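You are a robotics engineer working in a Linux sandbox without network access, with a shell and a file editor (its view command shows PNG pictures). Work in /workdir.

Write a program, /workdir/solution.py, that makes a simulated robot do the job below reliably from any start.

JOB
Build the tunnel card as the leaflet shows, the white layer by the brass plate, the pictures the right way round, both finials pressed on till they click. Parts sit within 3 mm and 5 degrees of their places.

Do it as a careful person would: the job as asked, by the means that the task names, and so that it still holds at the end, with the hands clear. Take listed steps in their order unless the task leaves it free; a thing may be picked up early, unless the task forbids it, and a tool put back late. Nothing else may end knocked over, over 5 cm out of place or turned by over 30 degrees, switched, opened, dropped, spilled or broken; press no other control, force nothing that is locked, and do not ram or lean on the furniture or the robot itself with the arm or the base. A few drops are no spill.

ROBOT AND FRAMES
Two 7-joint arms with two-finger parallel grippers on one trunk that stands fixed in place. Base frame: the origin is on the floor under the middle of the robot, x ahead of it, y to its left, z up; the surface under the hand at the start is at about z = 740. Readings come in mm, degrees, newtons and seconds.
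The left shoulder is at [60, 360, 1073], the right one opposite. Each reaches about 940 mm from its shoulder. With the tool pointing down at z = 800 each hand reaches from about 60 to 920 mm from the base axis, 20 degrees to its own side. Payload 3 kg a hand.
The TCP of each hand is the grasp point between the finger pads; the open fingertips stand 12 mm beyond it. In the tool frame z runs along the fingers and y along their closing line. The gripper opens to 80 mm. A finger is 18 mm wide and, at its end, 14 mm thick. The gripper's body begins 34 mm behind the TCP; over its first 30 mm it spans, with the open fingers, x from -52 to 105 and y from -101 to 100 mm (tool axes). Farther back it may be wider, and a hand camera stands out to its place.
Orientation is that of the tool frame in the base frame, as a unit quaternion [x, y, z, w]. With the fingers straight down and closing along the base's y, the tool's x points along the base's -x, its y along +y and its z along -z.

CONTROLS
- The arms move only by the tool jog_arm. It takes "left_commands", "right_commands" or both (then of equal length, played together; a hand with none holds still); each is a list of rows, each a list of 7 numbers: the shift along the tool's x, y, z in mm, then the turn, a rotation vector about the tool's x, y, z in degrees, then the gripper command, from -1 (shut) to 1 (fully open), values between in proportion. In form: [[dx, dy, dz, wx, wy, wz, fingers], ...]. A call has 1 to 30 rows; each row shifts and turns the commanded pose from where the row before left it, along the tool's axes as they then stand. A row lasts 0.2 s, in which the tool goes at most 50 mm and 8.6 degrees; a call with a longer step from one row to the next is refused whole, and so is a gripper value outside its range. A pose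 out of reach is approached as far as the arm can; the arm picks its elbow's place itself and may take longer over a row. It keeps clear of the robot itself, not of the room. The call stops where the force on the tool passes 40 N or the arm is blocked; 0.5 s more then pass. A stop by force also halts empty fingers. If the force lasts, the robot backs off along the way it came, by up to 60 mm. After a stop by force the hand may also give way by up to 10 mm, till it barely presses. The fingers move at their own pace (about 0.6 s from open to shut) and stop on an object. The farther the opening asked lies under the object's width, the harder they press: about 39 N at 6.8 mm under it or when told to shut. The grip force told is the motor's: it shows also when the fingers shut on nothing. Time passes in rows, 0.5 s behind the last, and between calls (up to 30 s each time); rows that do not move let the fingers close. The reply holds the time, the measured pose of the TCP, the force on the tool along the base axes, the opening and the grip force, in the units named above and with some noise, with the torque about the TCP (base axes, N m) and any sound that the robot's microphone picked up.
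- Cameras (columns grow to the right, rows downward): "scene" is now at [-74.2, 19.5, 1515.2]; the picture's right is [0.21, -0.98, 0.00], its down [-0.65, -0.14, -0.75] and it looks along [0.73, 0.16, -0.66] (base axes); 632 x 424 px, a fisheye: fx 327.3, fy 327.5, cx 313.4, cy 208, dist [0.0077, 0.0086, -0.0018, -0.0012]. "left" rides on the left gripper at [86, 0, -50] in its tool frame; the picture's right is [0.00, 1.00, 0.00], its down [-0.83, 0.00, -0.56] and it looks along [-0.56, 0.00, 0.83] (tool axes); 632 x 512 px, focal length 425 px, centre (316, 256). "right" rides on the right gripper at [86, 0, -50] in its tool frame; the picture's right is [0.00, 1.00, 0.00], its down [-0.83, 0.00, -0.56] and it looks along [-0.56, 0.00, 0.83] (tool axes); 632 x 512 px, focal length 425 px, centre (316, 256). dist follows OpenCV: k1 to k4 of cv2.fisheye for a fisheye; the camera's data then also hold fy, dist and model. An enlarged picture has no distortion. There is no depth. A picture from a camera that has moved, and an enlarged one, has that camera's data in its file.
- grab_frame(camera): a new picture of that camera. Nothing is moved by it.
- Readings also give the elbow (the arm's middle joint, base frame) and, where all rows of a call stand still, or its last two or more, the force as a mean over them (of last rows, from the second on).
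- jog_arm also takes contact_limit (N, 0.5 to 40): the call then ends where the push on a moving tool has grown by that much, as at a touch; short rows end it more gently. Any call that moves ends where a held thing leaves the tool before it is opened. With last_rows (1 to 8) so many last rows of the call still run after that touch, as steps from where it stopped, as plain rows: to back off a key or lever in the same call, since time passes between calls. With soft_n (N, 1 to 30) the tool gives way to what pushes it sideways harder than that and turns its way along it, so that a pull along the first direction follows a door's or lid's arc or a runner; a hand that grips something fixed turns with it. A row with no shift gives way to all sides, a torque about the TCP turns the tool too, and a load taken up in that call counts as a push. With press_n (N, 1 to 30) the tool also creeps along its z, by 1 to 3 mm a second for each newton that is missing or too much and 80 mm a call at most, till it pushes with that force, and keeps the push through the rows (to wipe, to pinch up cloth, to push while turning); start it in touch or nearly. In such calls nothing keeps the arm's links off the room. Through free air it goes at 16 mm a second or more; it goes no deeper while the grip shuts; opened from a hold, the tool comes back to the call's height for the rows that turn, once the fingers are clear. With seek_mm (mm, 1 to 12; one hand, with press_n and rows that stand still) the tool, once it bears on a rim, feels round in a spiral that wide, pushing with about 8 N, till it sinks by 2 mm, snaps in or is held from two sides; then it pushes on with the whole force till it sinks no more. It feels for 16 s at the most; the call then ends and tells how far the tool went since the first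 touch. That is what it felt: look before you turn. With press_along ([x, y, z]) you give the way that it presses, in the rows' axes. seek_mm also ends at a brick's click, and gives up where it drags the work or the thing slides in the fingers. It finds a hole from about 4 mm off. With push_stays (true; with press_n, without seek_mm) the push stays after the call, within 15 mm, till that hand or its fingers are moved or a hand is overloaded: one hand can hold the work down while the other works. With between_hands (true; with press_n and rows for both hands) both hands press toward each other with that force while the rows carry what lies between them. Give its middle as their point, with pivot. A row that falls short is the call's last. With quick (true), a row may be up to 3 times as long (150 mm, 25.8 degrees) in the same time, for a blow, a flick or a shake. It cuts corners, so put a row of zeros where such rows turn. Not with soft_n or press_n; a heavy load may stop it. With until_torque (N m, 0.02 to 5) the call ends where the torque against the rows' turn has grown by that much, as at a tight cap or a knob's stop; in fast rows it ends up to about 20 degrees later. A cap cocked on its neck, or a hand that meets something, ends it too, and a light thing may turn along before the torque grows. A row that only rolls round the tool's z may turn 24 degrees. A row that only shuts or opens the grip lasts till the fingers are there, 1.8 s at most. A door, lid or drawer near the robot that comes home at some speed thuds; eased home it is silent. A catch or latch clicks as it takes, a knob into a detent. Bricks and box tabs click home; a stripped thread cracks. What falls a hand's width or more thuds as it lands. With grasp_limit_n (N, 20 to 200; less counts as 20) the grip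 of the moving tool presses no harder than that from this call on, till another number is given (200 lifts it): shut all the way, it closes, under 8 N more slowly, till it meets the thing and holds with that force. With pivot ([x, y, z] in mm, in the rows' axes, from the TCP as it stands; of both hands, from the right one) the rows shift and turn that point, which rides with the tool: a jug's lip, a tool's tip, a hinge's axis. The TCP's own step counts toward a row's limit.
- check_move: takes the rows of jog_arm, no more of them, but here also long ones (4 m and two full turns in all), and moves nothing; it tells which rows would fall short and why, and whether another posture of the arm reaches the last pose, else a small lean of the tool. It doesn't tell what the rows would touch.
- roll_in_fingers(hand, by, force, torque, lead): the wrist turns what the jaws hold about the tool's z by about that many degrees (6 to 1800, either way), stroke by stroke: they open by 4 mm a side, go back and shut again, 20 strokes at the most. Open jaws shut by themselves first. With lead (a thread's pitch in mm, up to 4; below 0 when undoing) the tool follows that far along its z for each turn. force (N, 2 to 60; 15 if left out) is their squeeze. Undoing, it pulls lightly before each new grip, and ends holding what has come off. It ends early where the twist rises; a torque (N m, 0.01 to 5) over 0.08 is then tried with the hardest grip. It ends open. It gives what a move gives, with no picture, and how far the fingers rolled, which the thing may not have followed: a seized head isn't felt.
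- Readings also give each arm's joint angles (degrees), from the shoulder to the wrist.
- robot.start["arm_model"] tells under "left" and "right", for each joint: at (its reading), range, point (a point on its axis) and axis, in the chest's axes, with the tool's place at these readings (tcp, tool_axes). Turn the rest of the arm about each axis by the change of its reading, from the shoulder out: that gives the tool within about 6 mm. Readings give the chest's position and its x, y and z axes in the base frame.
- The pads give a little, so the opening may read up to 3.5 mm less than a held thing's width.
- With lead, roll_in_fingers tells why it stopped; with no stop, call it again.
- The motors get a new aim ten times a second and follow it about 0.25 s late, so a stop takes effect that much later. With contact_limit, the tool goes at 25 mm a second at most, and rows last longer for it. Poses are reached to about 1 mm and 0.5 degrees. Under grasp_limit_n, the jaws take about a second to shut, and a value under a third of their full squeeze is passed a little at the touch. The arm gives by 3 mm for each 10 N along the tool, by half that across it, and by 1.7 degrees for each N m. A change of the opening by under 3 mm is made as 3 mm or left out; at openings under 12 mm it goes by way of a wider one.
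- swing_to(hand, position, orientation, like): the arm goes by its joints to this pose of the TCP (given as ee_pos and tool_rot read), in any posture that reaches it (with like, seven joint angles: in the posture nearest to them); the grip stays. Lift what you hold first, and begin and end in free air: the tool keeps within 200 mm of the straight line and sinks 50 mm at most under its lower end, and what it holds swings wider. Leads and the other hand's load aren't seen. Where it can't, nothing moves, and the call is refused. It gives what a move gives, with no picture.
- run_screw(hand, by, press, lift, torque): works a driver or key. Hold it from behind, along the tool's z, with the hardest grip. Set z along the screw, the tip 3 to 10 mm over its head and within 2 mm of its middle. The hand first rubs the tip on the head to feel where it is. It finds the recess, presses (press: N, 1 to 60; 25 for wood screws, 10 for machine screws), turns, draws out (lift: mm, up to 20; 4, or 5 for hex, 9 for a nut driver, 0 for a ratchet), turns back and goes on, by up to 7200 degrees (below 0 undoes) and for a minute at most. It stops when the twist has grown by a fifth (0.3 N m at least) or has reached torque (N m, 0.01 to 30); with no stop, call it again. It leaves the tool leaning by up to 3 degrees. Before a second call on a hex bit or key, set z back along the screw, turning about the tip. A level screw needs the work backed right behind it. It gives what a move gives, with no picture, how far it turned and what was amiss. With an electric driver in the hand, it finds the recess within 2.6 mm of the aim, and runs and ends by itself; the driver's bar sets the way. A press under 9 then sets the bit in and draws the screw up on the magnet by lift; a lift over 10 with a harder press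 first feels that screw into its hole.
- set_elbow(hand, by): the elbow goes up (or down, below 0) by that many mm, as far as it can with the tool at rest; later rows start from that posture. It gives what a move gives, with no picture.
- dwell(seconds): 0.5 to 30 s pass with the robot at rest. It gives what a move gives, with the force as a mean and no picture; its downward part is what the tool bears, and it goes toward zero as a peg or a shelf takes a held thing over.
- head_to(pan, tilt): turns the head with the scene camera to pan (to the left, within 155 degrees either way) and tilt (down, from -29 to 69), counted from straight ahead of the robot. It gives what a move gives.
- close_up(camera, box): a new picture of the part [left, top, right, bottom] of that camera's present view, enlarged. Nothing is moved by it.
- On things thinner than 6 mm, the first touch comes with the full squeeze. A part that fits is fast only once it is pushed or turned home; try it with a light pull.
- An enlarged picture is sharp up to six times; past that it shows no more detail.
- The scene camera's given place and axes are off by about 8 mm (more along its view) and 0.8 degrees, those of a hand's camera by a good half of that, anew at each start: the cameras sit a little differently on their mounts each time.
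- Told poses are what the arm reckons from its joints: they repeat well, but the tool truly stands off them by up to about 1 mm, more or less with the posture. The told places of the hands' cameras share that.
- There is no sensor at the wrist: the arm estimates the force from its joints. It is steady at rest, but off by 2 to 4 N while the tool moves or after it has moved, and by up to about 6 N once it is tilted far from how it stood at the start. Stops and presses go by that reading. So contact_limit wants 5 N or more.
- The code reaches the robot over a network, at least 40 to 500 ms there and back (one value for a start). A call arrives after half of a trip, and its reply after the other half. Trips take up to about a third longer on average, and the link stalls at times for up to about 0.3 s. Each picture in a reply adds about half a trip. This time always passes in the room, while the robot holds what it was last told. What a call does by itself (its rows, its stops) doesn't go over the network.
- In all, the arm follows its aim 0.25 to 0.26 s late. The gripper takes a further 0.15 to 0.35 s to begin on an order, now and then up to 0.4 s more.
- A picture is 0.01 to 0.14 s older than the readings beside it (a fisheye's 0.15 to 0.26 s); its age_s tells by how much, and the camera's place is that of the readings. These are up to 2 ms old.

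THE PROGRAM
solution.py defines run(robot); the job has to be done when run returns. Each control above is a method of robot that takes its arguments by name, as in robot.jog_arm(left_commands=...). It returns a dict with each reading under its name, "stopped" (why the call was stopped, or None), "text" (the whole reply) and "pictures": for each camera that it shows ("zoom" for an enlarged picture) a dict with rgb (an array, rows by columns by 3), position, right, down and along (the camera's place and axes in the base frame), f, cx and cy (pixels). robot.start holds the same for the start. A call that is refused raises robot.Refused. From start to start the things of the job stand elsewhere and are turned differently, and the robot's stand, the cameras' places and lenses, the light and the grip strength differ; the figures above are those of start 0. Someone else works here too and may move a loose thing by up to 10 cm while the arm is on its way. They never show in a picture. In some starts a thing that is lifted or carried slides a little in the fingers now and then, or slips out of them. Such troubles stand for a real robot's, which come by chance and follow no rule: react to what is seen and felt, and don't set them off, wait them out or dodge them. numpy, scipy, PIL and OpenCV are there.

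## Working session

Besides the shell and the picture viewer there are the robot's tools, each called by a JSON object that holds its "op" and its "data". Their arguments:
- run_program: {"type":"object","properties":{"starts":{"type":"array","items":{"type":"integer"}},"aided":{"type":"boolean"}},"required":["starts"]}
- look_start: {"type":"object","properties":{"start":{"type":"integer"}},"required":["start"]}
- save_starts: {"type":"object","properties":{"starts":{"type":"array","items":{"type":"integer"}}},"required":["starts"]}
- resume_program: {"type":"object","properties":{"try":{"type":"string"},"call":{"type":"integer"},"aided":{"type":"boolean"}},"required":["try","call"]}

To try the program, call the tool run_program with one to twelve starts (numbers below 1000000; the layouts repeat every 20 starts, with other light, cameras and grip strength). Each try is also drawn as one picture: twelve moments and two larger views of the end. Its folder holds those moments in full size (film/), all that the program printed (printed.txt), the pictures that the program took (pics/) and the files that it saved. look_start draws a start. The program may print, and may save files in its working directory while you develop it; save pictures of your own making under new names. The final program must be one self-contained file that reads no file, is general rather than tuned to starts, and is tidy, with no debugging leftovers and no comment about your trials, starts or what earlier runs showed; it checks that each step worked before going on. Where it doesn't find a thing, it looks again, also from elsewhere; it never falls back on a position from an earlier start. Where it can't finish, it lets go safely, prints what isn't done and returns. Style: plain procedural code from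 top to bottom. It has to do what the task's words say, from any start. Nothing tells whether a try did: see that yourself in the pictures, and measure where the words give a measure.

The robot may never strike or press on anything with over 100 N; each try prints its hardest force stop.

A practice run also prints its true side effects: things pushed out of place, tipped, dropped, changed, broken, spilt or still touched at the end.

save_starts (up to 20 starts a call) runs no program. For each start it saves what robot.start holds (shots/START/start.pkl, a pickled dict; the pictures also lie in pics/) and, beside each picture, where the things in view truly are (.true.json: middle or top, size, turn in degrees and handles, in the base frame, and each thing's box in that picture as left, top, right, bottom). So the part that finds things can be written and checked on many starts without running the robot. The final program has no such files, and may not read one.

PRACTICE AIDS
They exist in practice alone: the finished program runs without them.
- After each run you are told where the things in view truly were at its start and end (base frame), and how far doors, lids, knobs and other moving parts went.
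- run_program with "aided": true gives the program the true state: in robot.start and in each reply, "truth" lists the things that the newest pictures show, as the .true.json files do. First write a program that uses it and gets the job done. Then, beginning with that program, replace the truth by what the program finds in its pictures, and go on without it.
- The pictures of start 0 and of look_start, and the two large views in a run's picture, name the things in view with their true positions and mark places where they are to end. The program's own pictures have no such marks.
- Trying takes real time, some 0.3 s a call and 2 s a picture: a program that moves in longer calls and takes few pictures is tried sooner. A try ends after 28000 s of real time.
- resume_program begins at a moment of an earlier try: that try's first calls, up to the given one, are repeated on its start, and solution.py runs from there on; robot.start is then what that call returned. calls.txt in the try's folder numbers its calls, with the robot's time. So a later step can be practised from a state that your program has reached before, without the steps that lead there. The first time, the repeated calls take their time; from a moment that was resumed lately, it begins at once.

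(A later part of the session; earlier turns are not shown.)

View /workdir/v/m.png

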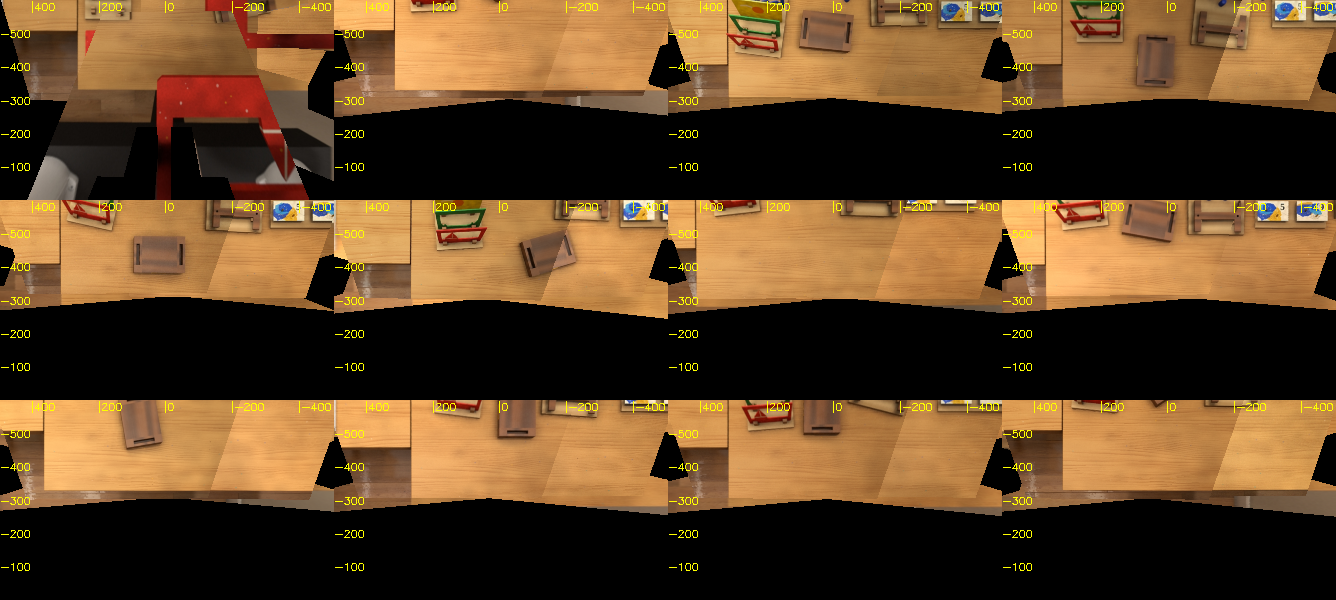

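```bash
cd /workdir && ls && ls src && wc -l src/*.py && cat mk.sh && cat src/a_base.py
```

```text
__pycache__
bak
e1.py
e2.py
eng.py
fit0.py
geo.py
lg.sh
lib0.py
mk.sh
mont.py
mot.py
off.py
pics
reach.py
runs
shots
show.py
solution.py
src
start0
sub.py
t1.py
t10.py
t11.py
t12.py
t13.py
t14.py
t15.py
t16.py
t17.py
t18.py
t19.py
t2.py
t20.py
t3.py
t4.py
t5.py
t6.py
t7.py
t8.py
t9.py
v
a_base.py
b_arm.py
c_see.py
d_find.py
e_card.py
f_hold.py
g_job.py
r4.py
z_dev.py
  223 src/a_base.py
  142 src/b_arm.py
  209 src/c_see.py
  297 src/d_find.py
  133 src/e_card.py
  234 src/f_hold.py
  165 src/g_job.py
    8 src/r4.py
  108 src/z_dev.py
 1519 total
#!/bin/bash
cd /workdir; if [ "$1" = final ]; then cat src/[a-y]_*.py > solution.py; else cat src/[a-y]_*.py src/z_dev.py $1 > solution.py; fi; python -m py_compile solution.py && wc -l solution.py
"""Builds the tunnel card: two sides, six layers, the top bar and two finials on the plinth.

Lengths are in mm and angles in degrees. A pose is a 4 x 4 matrix in the base frame.
Each part is found by its colour and outline, and measured by fitting its edges to pictures.
"""
import collections
import itertools
import math
import types

import cv2
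import numpy as np
from numpy.linalg import inv, norm
from scipy.ndimage import gaussian_filter1d, maximum_filter1d
from scipy.optimize import least_squares
from scipy.spatial.transform import Rotation

TABLE = 740.0
CLEAR = TABLE + 150  # whatever travels stays above this height
SIGN = {'left': 1, 'right': -1}
OTHER = {'left': 'right', 'right': 'left'}
S = types.SimpleNamespace()  # all that is known of the robot and the parts


class Setback(Exception):
    """A step went wrong; the part has to be looked for and taken anew."""


# ---------------------------------------------------------------- poses

def frame(place=(0, 0, 0), turn=(0, 0, 0)):
    pose = np.eye(4)
    pose[:3, :3] = Rotation.from_rotvec(turn, degrees=True).as_matrix()
    pose[:3, 3] = place
    return pose


def twist(six):
    return frame(six[:3], six[3:])


def untwist(pose):
    return np.r_[pose[:3, 3], Rotation.from_matrix(pose[:3, :3]).as_rotvec(degrees=True)]


def apply(pose, points):
    return np.asarray(points, float) @ pose[:3, :3].T + pose[:3, 3]


def raised(pose, by):
    return frame((0, 0, by)) @ pose


def down(place, yaw=0, pitch=0):
    """A tool pose with the fingers down; a positive pitch lowers the camera's side."""
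    return frame(place, (0, 0, yaw)) @ frame(turn=(0, 180 - pitch, 0))


def heading(vector):
    return math.degrees(math.atan2(vector[1], vector[0]))


def tilt(pose):
    return math.degrees(math.acos(np.clip(pose[2, 2], -1, 1)))


def slant(pose):
    """How far a tool points off straight down."""
    return 180 - tilt(pose)


def wrap(angle):
    return (angle + 180) % 360 - 180


# ---------------------------------------------------------------- shapes
# A shape has straight edges, boxes (x0, x1, y0, y1, z0, z1) that fill it, and round posts
# (x, y, outline of (radius, z) from the top down). Each part's origin is the middle of its top.

def shape(edges, boxes, posts=()):
    return {'edges': np.array(edges, float).reshape(-1, 2, 3), 'boxes': np.array(boxes, float), 'posts': list(posts)}


def loop(points):
    return [(points[i - 1], points[i]) for i in range(len(points))]


def circle(u, v, radius, n):
    return [(u + radius * math.cos(a), v + radius * math.sin(a)) for a in np.arange(n) * 2 * math.pi / n]


def rectangle(x0, x1, y0, y1, z):
    return loop([(x0, y0, z), (x1, y0, z), (x1, y1, z), (x0, y1, z)])


def box_edges(x0, x1, y0, y1, z0, z1):
    uprights = [((x, y, z0), (x, y, z1)) for x in (x0, x1) for y in (y0, y1)]
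    return rectangle(x0, x1, y0, y1, z0) + rectangle(x0, x1, y0, y1, z1) + uprights


def prism(near, far):
    return loop(near) + loop(far) + list(zip(near, far))


def plinth_shape():
    body = (-73, 73, -52, 52, -18, 0)
    slots = rectangle(56.7, 66.7, -30.3, 30.3, 0) + rectangle(-66.7, -56.7, -30.3, 30.3, 0)
    return shape(box_edges(*body) + slots, [body])


def side_shape():
    """The grooves open toward +x."""
    wall, tenon = (-5.5, 0.6, -46, 46, -88, 0), (-4.7, 4.7, -30, 30, -97.5, -88)
    edges, boxes = box_edges(*wall) + box_edges(*tenon), [wall, tenon]
    for rib in range(-42, 43, 14):
        y0, y1 = max(rib - 5.3, -46), min(rib + 5.3, 46)
        t0, t1 = max(rib - 3.1, -46), min(rib + 3.1, 46)
        boxes.append((0.6, 5.5, y0, y1, -88, -3.7))
        edges += [((5.5, t0, 0), (5.5, t1, 0)), ((5.5, y0, -88), (5.5, y1, -88))]
        for y, t in ((y0, t0), (y1, t1)):
            edges += [((0.6, t, 0), (5.5, t, 0)), ((5.5, t, 0), (5.5, y, -3.7)), ((5.5, y, -3.7), (5.5, y, -88))]
    pin = (-2.5, 0, [(1.5, 14), (2.5, 12), (2.5, 0)])
    return shape(edges, boxes + [(-4.2, -0.8, -1.7, 1.7, 0, 12)], [pin])


def layer_shape(skyline):
    """Seen from the front (-y), x runs to the right; the skyline is the window's lower rim."""
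    rims = [[(-60, 0), (-60, -81), (-57, -84), (57, -84), (60, -81), (60, 0)]]
    boxes = [(-60, 60, -1.5, 1.5, -81, 0)]
    if skyline:
        rims.append([(50, -12.7), (-50, -12.7)] + skyline)
        boxes = [(-60, 60, -1.5, 1.5, -13, 0), (-60, -50, -1.5, 1.5, -81, 0), (50, 60, -1.5, 1.5, -81, 0)]
        boxes += [(a[0], b[0], -1.5, 1.5, -81, min(a[1], b[1])) for a, b in zip(skyline, skyline[1:])]
    edges = []
    for rim in rims:
        edges += prism([(x, -1.5, z) for x, z in rim], [(x, 1.5, z) for x, z in rim])
    for figure, y in itertools.product(() if skyline else (SUN, CLOUD), (-1.5, 1.5)):
        edges += loop([(x, y, z) for x, z in figure])
    return shape(edges, boxes + [(-57, 57, -1.5, 1.5, -84, -81)])


def bar_shape():
    half = [(-73, -44), (-55, -44), (-55, -10), (55, -10), (55, -44), (73, -44)]
    rim = half + [(-x, -y) for x, y in half]
    edges = prism([(x, y, 0) for x, y in rim], [(x, y, -6) for x, y in rim])
    for x, z in itertools.product((-64, 64), (0, -6)):
        edges += loop([(*point, z) for point in circle(x, 0, 3.3, 10)])
    return shape(edges, [(-73, 73, -10, 10, -6, 0), (-73, -55, -44, 44, -6, 0), (55, 73, -44, 44, -6, 0)])


def hand_boxes(width):
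    """The fingers, the gripper's body and the camera, in the tool frame."""
    w = width / 2
    return np.array([(-10.5, 10.5, w, w + 14, -8, 13), (-10.5, 10.5, -w - 14, -w, -8, 13),
                     (-12, 12, w, w + 26, -34, -8), (-12, 12, -w - 26, -w, -34, -8),
                     (-24, 24, -102, 102, -110, -34), (-52, -24, -16, 16, -75, -34), (60, 100, -22, 22, -90, -46)])


def corners(boxes):
    return np.array([c for b in boxes for c in itertools.product(b[0:2], b[2:4], b[4:6])])


SKYLINES = {  # in the order of building, from the back groove to the front one
    'yellow layer': [],
    'purple layer': [(-50, -49.4), (8, -49.4), (18, -40.6), (28, -38.4), (31, -19.5), (35, -15.5), (39, -19.5),
                     (42, -38.4), (50, -37.4)],
    'red layer': [(-50, -58.6), (-42, -58.6), (-40, -48.4), (-22, -17.4), (-8, -47.4), (-6, -58.6), (50, -58.6)],
    'blue layer': [(-50, -63.4), (-36, -56.4), (-31, -64.4), (-12, -57.4), (-7, -65.4), (14, -55.4), (19, -64.4),
                   (40, -54.4), (50, -62.4)],
    'green layer': [(-50, -53.3), (-44, -68.3), (-39, -59.3), (-33, -70.3), (20, -72.3), (32, -68.3), (37, -57.3),
                    (42, -67.3), (50, -46.5)],
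    'white layer': [(-50, -74), (50, -74)],
}
SUN = circle(-2.4, -34.2, 15, 16)
CLOUD = [(-45.7, -22.2), (-28.4, -17.7), (-15.5, -22.3), (-17, -26.6), (-29.1, -22.2), (-45, -25.4)]
FINIAL = shape(loop([(*point, -15) for point in circle(0, 0, 3.75, 10)]), [(-5.6, 5.6, -5.6, 5.6, -15, -1.5)],
               [(0, 0, [(6.6, -1.5), (8.05, -4.2), (8.05, -15)])])
SHAPES = {'plinth': plinth_shape(), 'first side': side_shape(), 'second side': side_shape(),
          **{name: layer_shape(skyline) for name, skyline in SKYLINES.items()},
          'top bar': bar_shape(), 'first finial': FINIAL, 'second finial': FINIAL}
# Where each part belongs, in the plinth's frame; the brass plate is on the plinth's -y face.
PLACES = {'plinth': frame(), 'first side': frame((-61.6, 0, 88)), 'second side': frame((61.6, 0, 88), (0, 0, 180)),
          **{name: frame((0, 35 - 14 * i, 84)) for i, name in enumerate(SKYLINES)},
          'top bar': frame((0, 0, 94)), 'first finial': frame((-64, 0, 109)), 'second finial': frame((64, 0, 109))}

STANDS_ON = {'plinth': 2, 'side': 11, 'layer': 9, 'bar': 17.5, 'finial': 5}  # a laid-out part's foot over the table
HOLDERS = {  # the boxes of the stand or rest that lie round a laid-out part, in its frame
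    'layer': np.array([(-68, 68, -21, 21, -93, -84), (-54, -42, -9, 9, -84, -70), (42, 54, -9, 9, -84, -70)]),
    'side': np.array([(-40, 40, -60, 60, -108, -103), (-9, 9, -48, 48, -103, -88)]),
    'bar': np.array([(-84, 84, -50, 110, -23.5, -18.5), (-73, -55, -40, 40, -18.5, -6), (55, 73, -40, 40, -18.5, -6)])}


def kind(name):
    return name.split()[-1]


def centre(name):
    return (extent(name).min(0) + extent(name).max(0)) / 2


def skin(name, n):
    """Points strewn over the part's faces."""
    rng, boxes = np.random.default_rng(0), SHAPES[name]['boxes']
    size = boxes[:, 1::2] - boxes[:, 0::2]
    which = rng.choice(len(boxes), n, p=size.prod(1) / size.prod(1).sum())
    along = rng.uniform(0.15, 0.85, (n, 3))
    along[np.arange(n), rng.integers(3, size=n)] = rng.integers(2, size=n)
    return boxes[which, 0::2] + size[which] * along


def extent(name):
    return corners(SHAPES[name]['boxes'])


def outline(names):
    return np.vstack([apply(S.pose[name], extent(name)) for name in names])


def solids(skip=()):
    """The poses and boxes of all parts whose place is known."""
    return [(pose, SHAPES[name]['boxes']) for name, pose in S.pose.items() if name not in skip]
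```

```bash
cd /workdir && cat src/b_arm.py src/c_see.py
```

```text
# ---------------------------------------------------------------- the arms

WRIST = (0, 0, -207)  # in the tool frame


def tool(hand):
    pose = frame(S.reply[hand + '_ee_pos'])
    pose[:3, :3] = Rotation.from_quat(S.reply[hand + '_tool_rot']).as_matrix()
    return pose


def width(hand):
    return S.reply[hand + '_width']


def shoulder(hand):
    return np.add(S.robot.start['chest position'], S.robot.start['arm_model'][hand]['point'][0])


def arm_state(hand, pose):
    """The reach that the arm has to spare at this tool pose, the angle of its last joint, and how its wrist is wrung."""
    x, y, z = apply(inv(pose), shoulder(hand))
    spare = 719 - math.hypot(math.hypot(x, y) - 88, z + 207)
    elbow = apply(inv(pose), (shoulder(hand) + apply(pose, WRIST)) / 2 + (0, 0, 75 + 0.7 * spare))
    wrung = abs(wrap(heading(elbow) - heading((x, y)))) + max(0, 110 - norm(elbow[:2]))
    return spare, wrap(SIGN[hand] * heading(elbow) + 45) - 45, wrung


def strain(hand, pose):
    """0 for an easy tool pose; it grows toward the trunk, the end of the arm's reach and that of the wrist's range."""
    spare, roll, wrung = arm_state(hand, pose)
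    cramped = max(0, 250 - norm(apply(pose, WRIST)[:2])) + max(0, spare - 430) + max(0, wrung - 60)
    return max(0, 30 - spare) ** 2 / 60 + 100 * (spare < 3) + max(0, abs(roll + 45) - 150) / 5 + cramped / 4


def jog(hand, rows, **options):
    """Plays the rows; returns why they stopped short, or None."""
    for i in range(0, len(rows), 30):
        commands = [[*map(float, row), S.grip[hand]] for row in rows[i:i + 30]]
        S.reply = S.robot.jog_arm(**{hand + '_commands': commands}, **options)
        S.clicked |= 'snap' in S.reply['text']
        if S.held[hand]:
            S.pose[S.held[hand]] = tool(hand) @ S.hold[hand]
        if S.reply['stopped']:
            return S.reply['stopped']
    return None


def follow(hand, poses, step=40, **options):
    """Moves the tool through the poses in straight lines."""
    rows, now = [], tool(hand)
    for pose in poses:
        d = untwist(inv(now) @ pose)
        n = math.ceil(max(norm(d[:3]) / step, norm(d[3:]) / 8))
        rows += [np.r_[Rotation.from_rotvec(-d[3:] * i / n, degrees=True).apply(d[:3]), d[3:]] / n for i in range(n)]
        now = pose
    return jog(hand, rows + [np.zeros(6)], **options)


def move(hand, poses, step=40, **options):
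    """Like follow, for a way that ought to be free."""
    why = follow(hand, poses, step, **options)
    if why:
        raise Setback(f'the {hand} arm stopped: {why}')


def feel_toward(hand, goal, step):
    """Goes slowly toward the goal till the hand touches something; returns how far it stopped short."""
    follow(hand, [goal], step, contact_limit=8)
    return norm(goal[:3, 3] - tool(hand)[:3, 3])


def fingers(hand, opening):
    S.grip[hand] = opening / 40 - 1
    jog(hand, np.zeros((4, 6)))


def above_all(hand, pose):
    """The pose, raised till the hand and its load clear everything on the table."""
    points = corners(hand_boxes(width(hand)))
    if S.held[hand]:
        points = np.vstack([points, apply(S.hold[hand], extent(S.held[hand]))])
    return raised(pose, max(0, CLEAR - apply(pose, points)[:, 2].min()))


def cross_over(hand, goal):
    """Goes up, across and down to the goal, turning the way round that the wrist allows."""
    S.parked[hand], start = False, tool(hand)
    turn = Rotation.from_matrix(goal[:3, :3] @ start[:3, :3].T)
    spin = wrap(2 * heading(turn.as_quat()[[3, 2]]))
    lean = (Rotation.from_euler('z', -spin, degrees=True) * turn).as_rotvec(degrees=True)
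    if abs(spin) > 25:
        wanted = SIGN[hand] * (arm_state(hand, goal)[1] - S.reply[hand + '_joint angles'][6])
        spin += 360 * round((wanted - spin) / 360)
    shift = goal[:3, 3] - start[:3, 3]
    n = math.ceil(max(norm(shift) / 36, math.hypot(spin, norm(lean)) / 7.5, 1))
    poses = []
    for s in np.linspace(0, 1, n + 1):
        pose = frame(turn=(0, 0, spin * s)) @ frame(turn=lean * s) @ start
        pose[:3, 3] = start[:3, 3] + shift * s
        poses.append(above_all(hand, pose))
    move(hand, poses + [goal])


def park(hand):
    """Takes the hand out to its own side and gives the arm its plain posture back."""
    if S.parked[hand]:
        return
    home = down((520, SIGN[hand] * 500, TABLE + 300))
    cross_over(hand, home)
    if abs(S.reply[hand + '_joint angles'][2]) > 25:
        S.reply = S.robot.swing_to(hand=hand, position=home[:3, 3].tolist(), orientation=[0, 1, 0, 0],
                                   like=[-17, -5, 0, 130, 0, 55, -17])
    S.parked[hand] = True


def travel(hand, goal):
    park(OTHER[hand])
    cross_over(hand, goal)


def arm_gap(hand, pose):
    """How far the arm would, at this tool pose, be from the other arm as that now stands."""
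    def links(pose, elbow):
        wrist = apply(pose, WRIST)
        return np.vstack([np.linspace(pose[:3, 3], wrist, 3), np.linspace(wrist, elbow, 4)])
    own = links(pose, (shoulder(hand) + pose[:3, 3]) / 2 + (-100, 0, 300))
    return norm(own[:, None] - links(tool(OTHER[hand]), S.reply[OTHER[hand] + '_elbow']), axis=2).min()


def clash(pose, opening, solids, margin=3):
    """How much of the hand would, at this tool pose, lie under the table or within the margin of the solids."""
    axes = [[np.linspace(b[i], b[i + 1], 2 + int((b[i + 1] - b[i]) / 7)) for i in (0, 2, 4)] for b in hand_boxes(opening)]
    points = apply(pose, np.vstack([np.stack(np.meshgrid(*a), -1).reshape(-1, 3) for a in axes]))
    hit = points[:, 2] < TABLE - 2
    for place, boxes in solids:
        low, high, p = boxes[:, 0::2] - margin, boxes[:, 1::2] + margin, apply(inv(place), points)
        near = ((p > low.min(0)) & (p < high.max(0))).all(1)
        hit[near] |= ((p[near, None] > low) & (p[near, None] < high)).all(2).any(1)
    return int(hit.sum())


# ---------------------------------------------------------------- pictures and edge fits

MOUNT = frame((86, 0, -50), (0, -34.2, 0)) @ frame(turn=(0, 0, 90))  # a hand's camera in the tool frame


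def eye_pose(target, distance, yaw, elevation):
    """The tool pose whose camera faces the target, looking along that yaw and so steeply down."""
    pose = down((0, 0, 0), yaw, 55.8 - elevation)
    eye = pose @ MOUNT
    pose[:3, 3] = target - distance * eye[:3, 2] - eye[:3, 3]
    return pose


def view_from(hand, pose):
    """The data of the hand's camera at this tool pose, and the hands that may stand in its way."""
    hands = [(pose, hand_boxes(width(hand))[:5]), (tool(OTHER[hand]), hand_boxes(width(OTHER[hand])))]
    return {'hand': hand, 'eye': pose @ MOUNT @ S.mount_error[hand], 'f': 425, 'centre': np.array([316, 256]),
            'size': np.array([632, 512]), 'hands': hands}


def picture(hand, points=None):
    """A view from the hand's camera, enlarged on the points if there are any."""
    view = view_from(hand, tool(hand))
    if points is None:
        shot = S.robot.grab_frame(camera=hand)['pictures'][hand]
    else:
        uv = np.clip(pixels(view, points), 0, view['size'])
        least = max(1 / 6, 85 / norm(points - view['eye'][:3, 3], axis=1).min())
        half = view['centre'] * min(1, max(least, *(np.ptp(uv, axis=0) * 1.1 + 30) / view['size']))
        middle = np.clip((uv.min(0) + uv.max(0)) / 2, half, view['size'] - half)
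        box = np.rint(np.r_[middle - half, middle + half]).astype(int).tolist()
        shot = S.robot.close_up(camera=hand, box=box)['pictures']['zoom']
    told = frame(shot['position'])
    told[:3, :3] = Rotation.from_matrix(np.column_stack([shot['right'], shot['down'], shot['along']])).as_matrix()
    return {**view, 'told': told, 'eye': told @ S.mount_error[hand], 'f': shot['f'],
            'centre': np.array([shot['cx'], shot['cy']]), 'size': np.array(shot['rgb'].shape[1::-1]),
            'image': cv2.GaussianBlur(shot['rgb'].astype(np.float32), (0, 0), 0.7)}


def viewpoint(hand, names, distance, wish):
    """The tool pose that suits the arm, shows most of the parts, and meets the wish (a cost of yaw and elevation)."""
    points = np.vstack([apply(S.pose[name], skin(name, 20)) for name in names])
    target, options = (points.min(0) + points.max(0)) / 2, []
    outward = heading(target - shoulder(hand))
    for turn, elevation, far in itertools.product(range(-105, 106, 15), (30, 42, 54, 66), (0, 60)):
        wanted = eye_pose(target, distance + far, outward + turn, elevation)
        pose = above_all(hand, wanted)
        beyond = apply(pose, corners(hand_boxes(80)))[:, 0].max() - S.back
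        cost = strain(hand, pose) + wish(outward + turn, elevation) + abs(turn) / 100 + far / 60 + S.rng.random() * S.setbacks
        cost += (pose[2, 3] - wanted[2, 3]) / 20 + max(0, beyond) / 3 + max(0, 250 - arm_gap(hand, pose)) / 3
        options.append((cost + 10 * (1 - in_sight(view_from(hand, pose), points, solids(skip=names)).mean()), pose))
    return min(options, key=lambda option: option[0])[1]


def look_round(hand, names, distance, count):
    """Enlarged views of the parts from so many different sides."""
    if S.held[OTHER[hand]] not in names:
        park(OTHER[hand])
    views = []

    def wish(yaw, elevation):
        return abs(elevation - 54) / 20 + sum(max(0, 55 - abs(wrap(yaw - heading(view['eye'][:, 2])))) / 8 for view in views)

    for _ in range(count):
        cross_over(hand, viewpoint(hand, names, distance, wish))
        views.append(picture(hand, outline(names)))
    return views


def pixels(view, points):
    d = apply(inv(view['eye']), points)
    return view['centre'] + view['f'] * d[..., :2] / np.maximum(d[..., 2:], 1)


def sample(image, uv):
    """The image's values at these pixel places; uv has three axes."""
    uv = (uv - 0.5).astype(np.float32)
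    return cv2.remap(image, uv[..., 0], uv[..., 1], cv2.INTER_LINEAR, borderMode=cv2.BORDER_REPLICATE)


def in_sight(view, points, blockers):
    """Which of the points lie in the picture with nothing in front of them."""
    uv = pixels(view, points)
    seen = ((uv > 3) & (uv < view['size'] - 3)).all(1)
    for pose, boxes in blockers + view['hands']:
        eye = apply(inv(pose), view['eye'][:3, 3])
        rays = apply(inv(pose), points[seen])[:, None] - eye + 1e-9
        t0, t1 = (boxes[:, 0::2] + 0.05 - eye) / rays, (boxes[:, 1::2] - 0.05 - eye) / rays
        enter, leave = np.minimum(t0, t1).max(2), np.maximum(t0, t1).min(2)
        seen[seen] = ~((enter < leave) & (enter < 1) & (leave > 0)).any(1)
    return seen


def post_edges(post, eye):
    """The outline and the rims of a round post, as they show from the eye."""
    x, y, outline = post
    facing = math.atan2(eye[1] - y, eye[0] - x)
    angles = facing + np.linspace(-0.5, 1.5, 17) * math.pi
    rings = [np.column_stack([x + r * np.cos(angles), y + r * np.sin(angles), np.full(17, z)]) for r, z in outline]
    edges = [(a[i], b[i]) for a, b in zip(rings, rings[1:]) for i in (0, 8)]
    for ring, whole in ((rings[0], eye[2] > outline[0][1]), (rings[-1], eye[2] < outline[-1][1])):
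        edges += list(zip(ring[:16 if whole else 8], ring[1:]))
    return np.array(edges)


def visible_pieces(view, poses, blockers):
    """The parts' edges that show in the view, cut into short pieces (base frame)."""
    edges = []
    for name, pose in poses.items():
        eye = apply(inv(pose), view['eye'][:3, 3])
        edges += [apply(pose, e) for e in (SHAPES[name]['edges'], *(post_edges(p, eye) for p in SHAPES[name]['posts']))]
    edges = np.vstack(edges)
    uv, length = pixels(view, edges), norm(edges[:, 1] - edges[:, 0], axis=1)
    counts = np.ceil(np.minimum(norm(uv[:, 1] - uv[:, 0], axis=1) / 28, length / 1.5)).astype(int)
    which = np.repeat(np.arange(len(edges)), counts)
    number = np.arange(len(which)) - np.repeat(np.cumsum(counts) - counts, counts)
    along = (number[:, None] + (0.1, 0.9)) / counts[which, None]
    pieces = edges[which, :1] + (edges[which, 1:] - edges[which, :1]) * along[..., None]
    uv = pixels(view, pieces)
    own = [(pose, SHAPES[name]['boxes']) for name, pose in poses.items()]
    seen = in_sight(view, pieces.reshape(-1, 3), own + blockers).reshape(-1, 2).all(1)
    return pieces[seen & (norm(uv[:, 1] - uv[:, 0], axis=1) > 1.5)]


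def edge_profiles(view, pieces, offsets):
    """For each piece: its middle and normal in the picture, and how strong an edge is at each offset across it."""
    ends = pixels(view, pieces)
    run = ends[:, 1] - ends[:, 0]
    normals = run[:, ::-1] * (-1, 1) / (norm(run, axis=1, keepdims=True) + 1e-9)
    across = normals[:, None] * np.pad(offsets, 2, 'reflect', reflect_type='odd')[:, None]
    colours = sum(sample(view['image'], (ends[:, 0] + run * t)[:, None] + across) for t in np.linspace(0, 1, 7)) / 7
    contrast = norm(colours[:, 4:] - colours[:, :-4], axis=2) / ((colours[:, 4:] + colours[:, :-4]).mean(2) / 2 + 25)
    return ends.mean(1), normals, contrast


def nearest_edges(view, pieces, reach):
    """For each piece: the nearest edge point in the picture, the normal, and a weight that is 0 if there is none."""
    offsets = np.arange(-reach, reach + 0.1, 0.5)
    middles, normals, c = edge_profiles(view, pieces, offsets)
    peak = (c[:, 1:-1] >= c[:, :-2]) & (c[:, 1:-1] > c[:, 2:]) & (c[:, 1:-1] > 0.035)
    weights = peak * c[:, 1:-1] / (c[:, 1:-1] + 0.15)
    i, k = np.arange(len(c)), (weights * np.exp(-2 * (offsets[1:-1] / reach) ** 2)).argmax(1)
    left, top, right = c[i, k], c[i, k + 1], c[i, k + 2]
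    offset = offsets[k + 1] + np.clip(0.25 * (left - right) / np.minimum(left - 2 * top + right, -1e-6), -0.5, 0.5)
    return middles + normals * offset[:, None], normals, weights[i, k]


def best_change(x, step, slopes, strength, offsets):
    """Random search, ever finer, for the change of x that lays most pieces on edges."""
    rng, best = np.random.default_rng(0), np.zeros((1, 6))
    pitch = offsets[1] - offsets[0]
    spread = norm(slopes, axis=1).mean() / pitch
    while True:
        size = max(1, int(step * spread / 4))
        blurred = gaussian_filter1d(maximum_filter1d(strength, size, axis=1), size / 2, axis=1)
        tries = np.vstack([best, best[rng.integers(len(best), size=3000)] + step * rng.normal(size=(3000, 6))])
        k = np.clip(np.rint((tries @ slopes.T - offsets[0]) / pitch).astype(int), 0, len(offsets) - 1)
        score = blurred[np.arange(len(slopes)), k].mean(1) - 0.002 * ((x + tries) ** 2).sum(1)
        best = tries[np.argsort(-score)[:40]]
        if step * spread < 1.2:
            return best[0]
        step *= 0.6


def fit(views, poses, sigma, about):
    """Moves the parts together till their edges match the views.

    sigma tells how far they may be off along and round the axes of the frame `about`.
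    Returns the motion and the share of their edges that the pictures then bear out.
    """
    blockers, x = solids(skip=poses), np.zeros(6)

    def motion(x):
        return about @ twist(x * sigma) @ inv(about)

    def sighting(view, reach):
        pieces = visible_pieces(view, {name: motion(x) @ pose for name, pose in poses.items()}, blockers)
        if len(pieces) < 6:
            return None
        points, normals, weights = nearest_edges(view, pieces, reach)
        middles = pixels(view, pieces).mean(1)
        nudged = [pixels(view, apply(motion(x + 0.01 * d) @ inv(motion(x)), pieces)).mean(1) for d in np.eye(6)]
        return view, pieces, ((np.array(nudged) - middles) * normals).sum(2).T / 0.01, ((points - middles) * normals).sum(1), weights

    for step, reach in ((1.3, 3), (0.6, 3), (0.3, 3), (0, 6), (0, 3), (0, 3)):
        seen = [s for s in (sighting(view, reach) for view in views) if s]
        if not seen:
            return np.eye(4), 0.0
        slopes, gaps, weights = (np.concatenate([s[i] for s in seen]) for i in (2, 3, 4))
        if step:
            offsets = np.arange(-120, 121) * max(0.5, step * norm(slopes, axis=1).mean() / 50)
            contrast = np.vstack([edge_profiles(view, pieces, offsets)[2] for view, pieces, *_ in seen])
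            x = x + best_change(x, step, slopes, contrast / (contrast + 0.15), offsets)
            continue
        for _ in range(4):
            trust = weights / (1 + (4 * gaps / reach) ** 2) * min(1, 40 * len(seen) / len(gaps))
            change = np.linalg.solve(slopes.T * trust @ slopes + np.eye(6), slopes.T * trust @ gaps - x)
            x, gaps = x + change, gaps - slopes @ change
    return motion(x), float(np.mean((weights > 0) & (np.abs(gaps) < 1.5)))


def measure(views, names, sigma, about=None, least=0.6):
    """Corrects the poses of these parts by the views; tells whether they show them there."""
    poses = {name: S.pose[name] for name in names}
    motion, share = fit(views, poses, sigma, poses[names[0]] if about is None else about)
    if share < least:
        return False
    S.pose.update({name: motion @ pose for name, pose in poses.items()})
    return True
```

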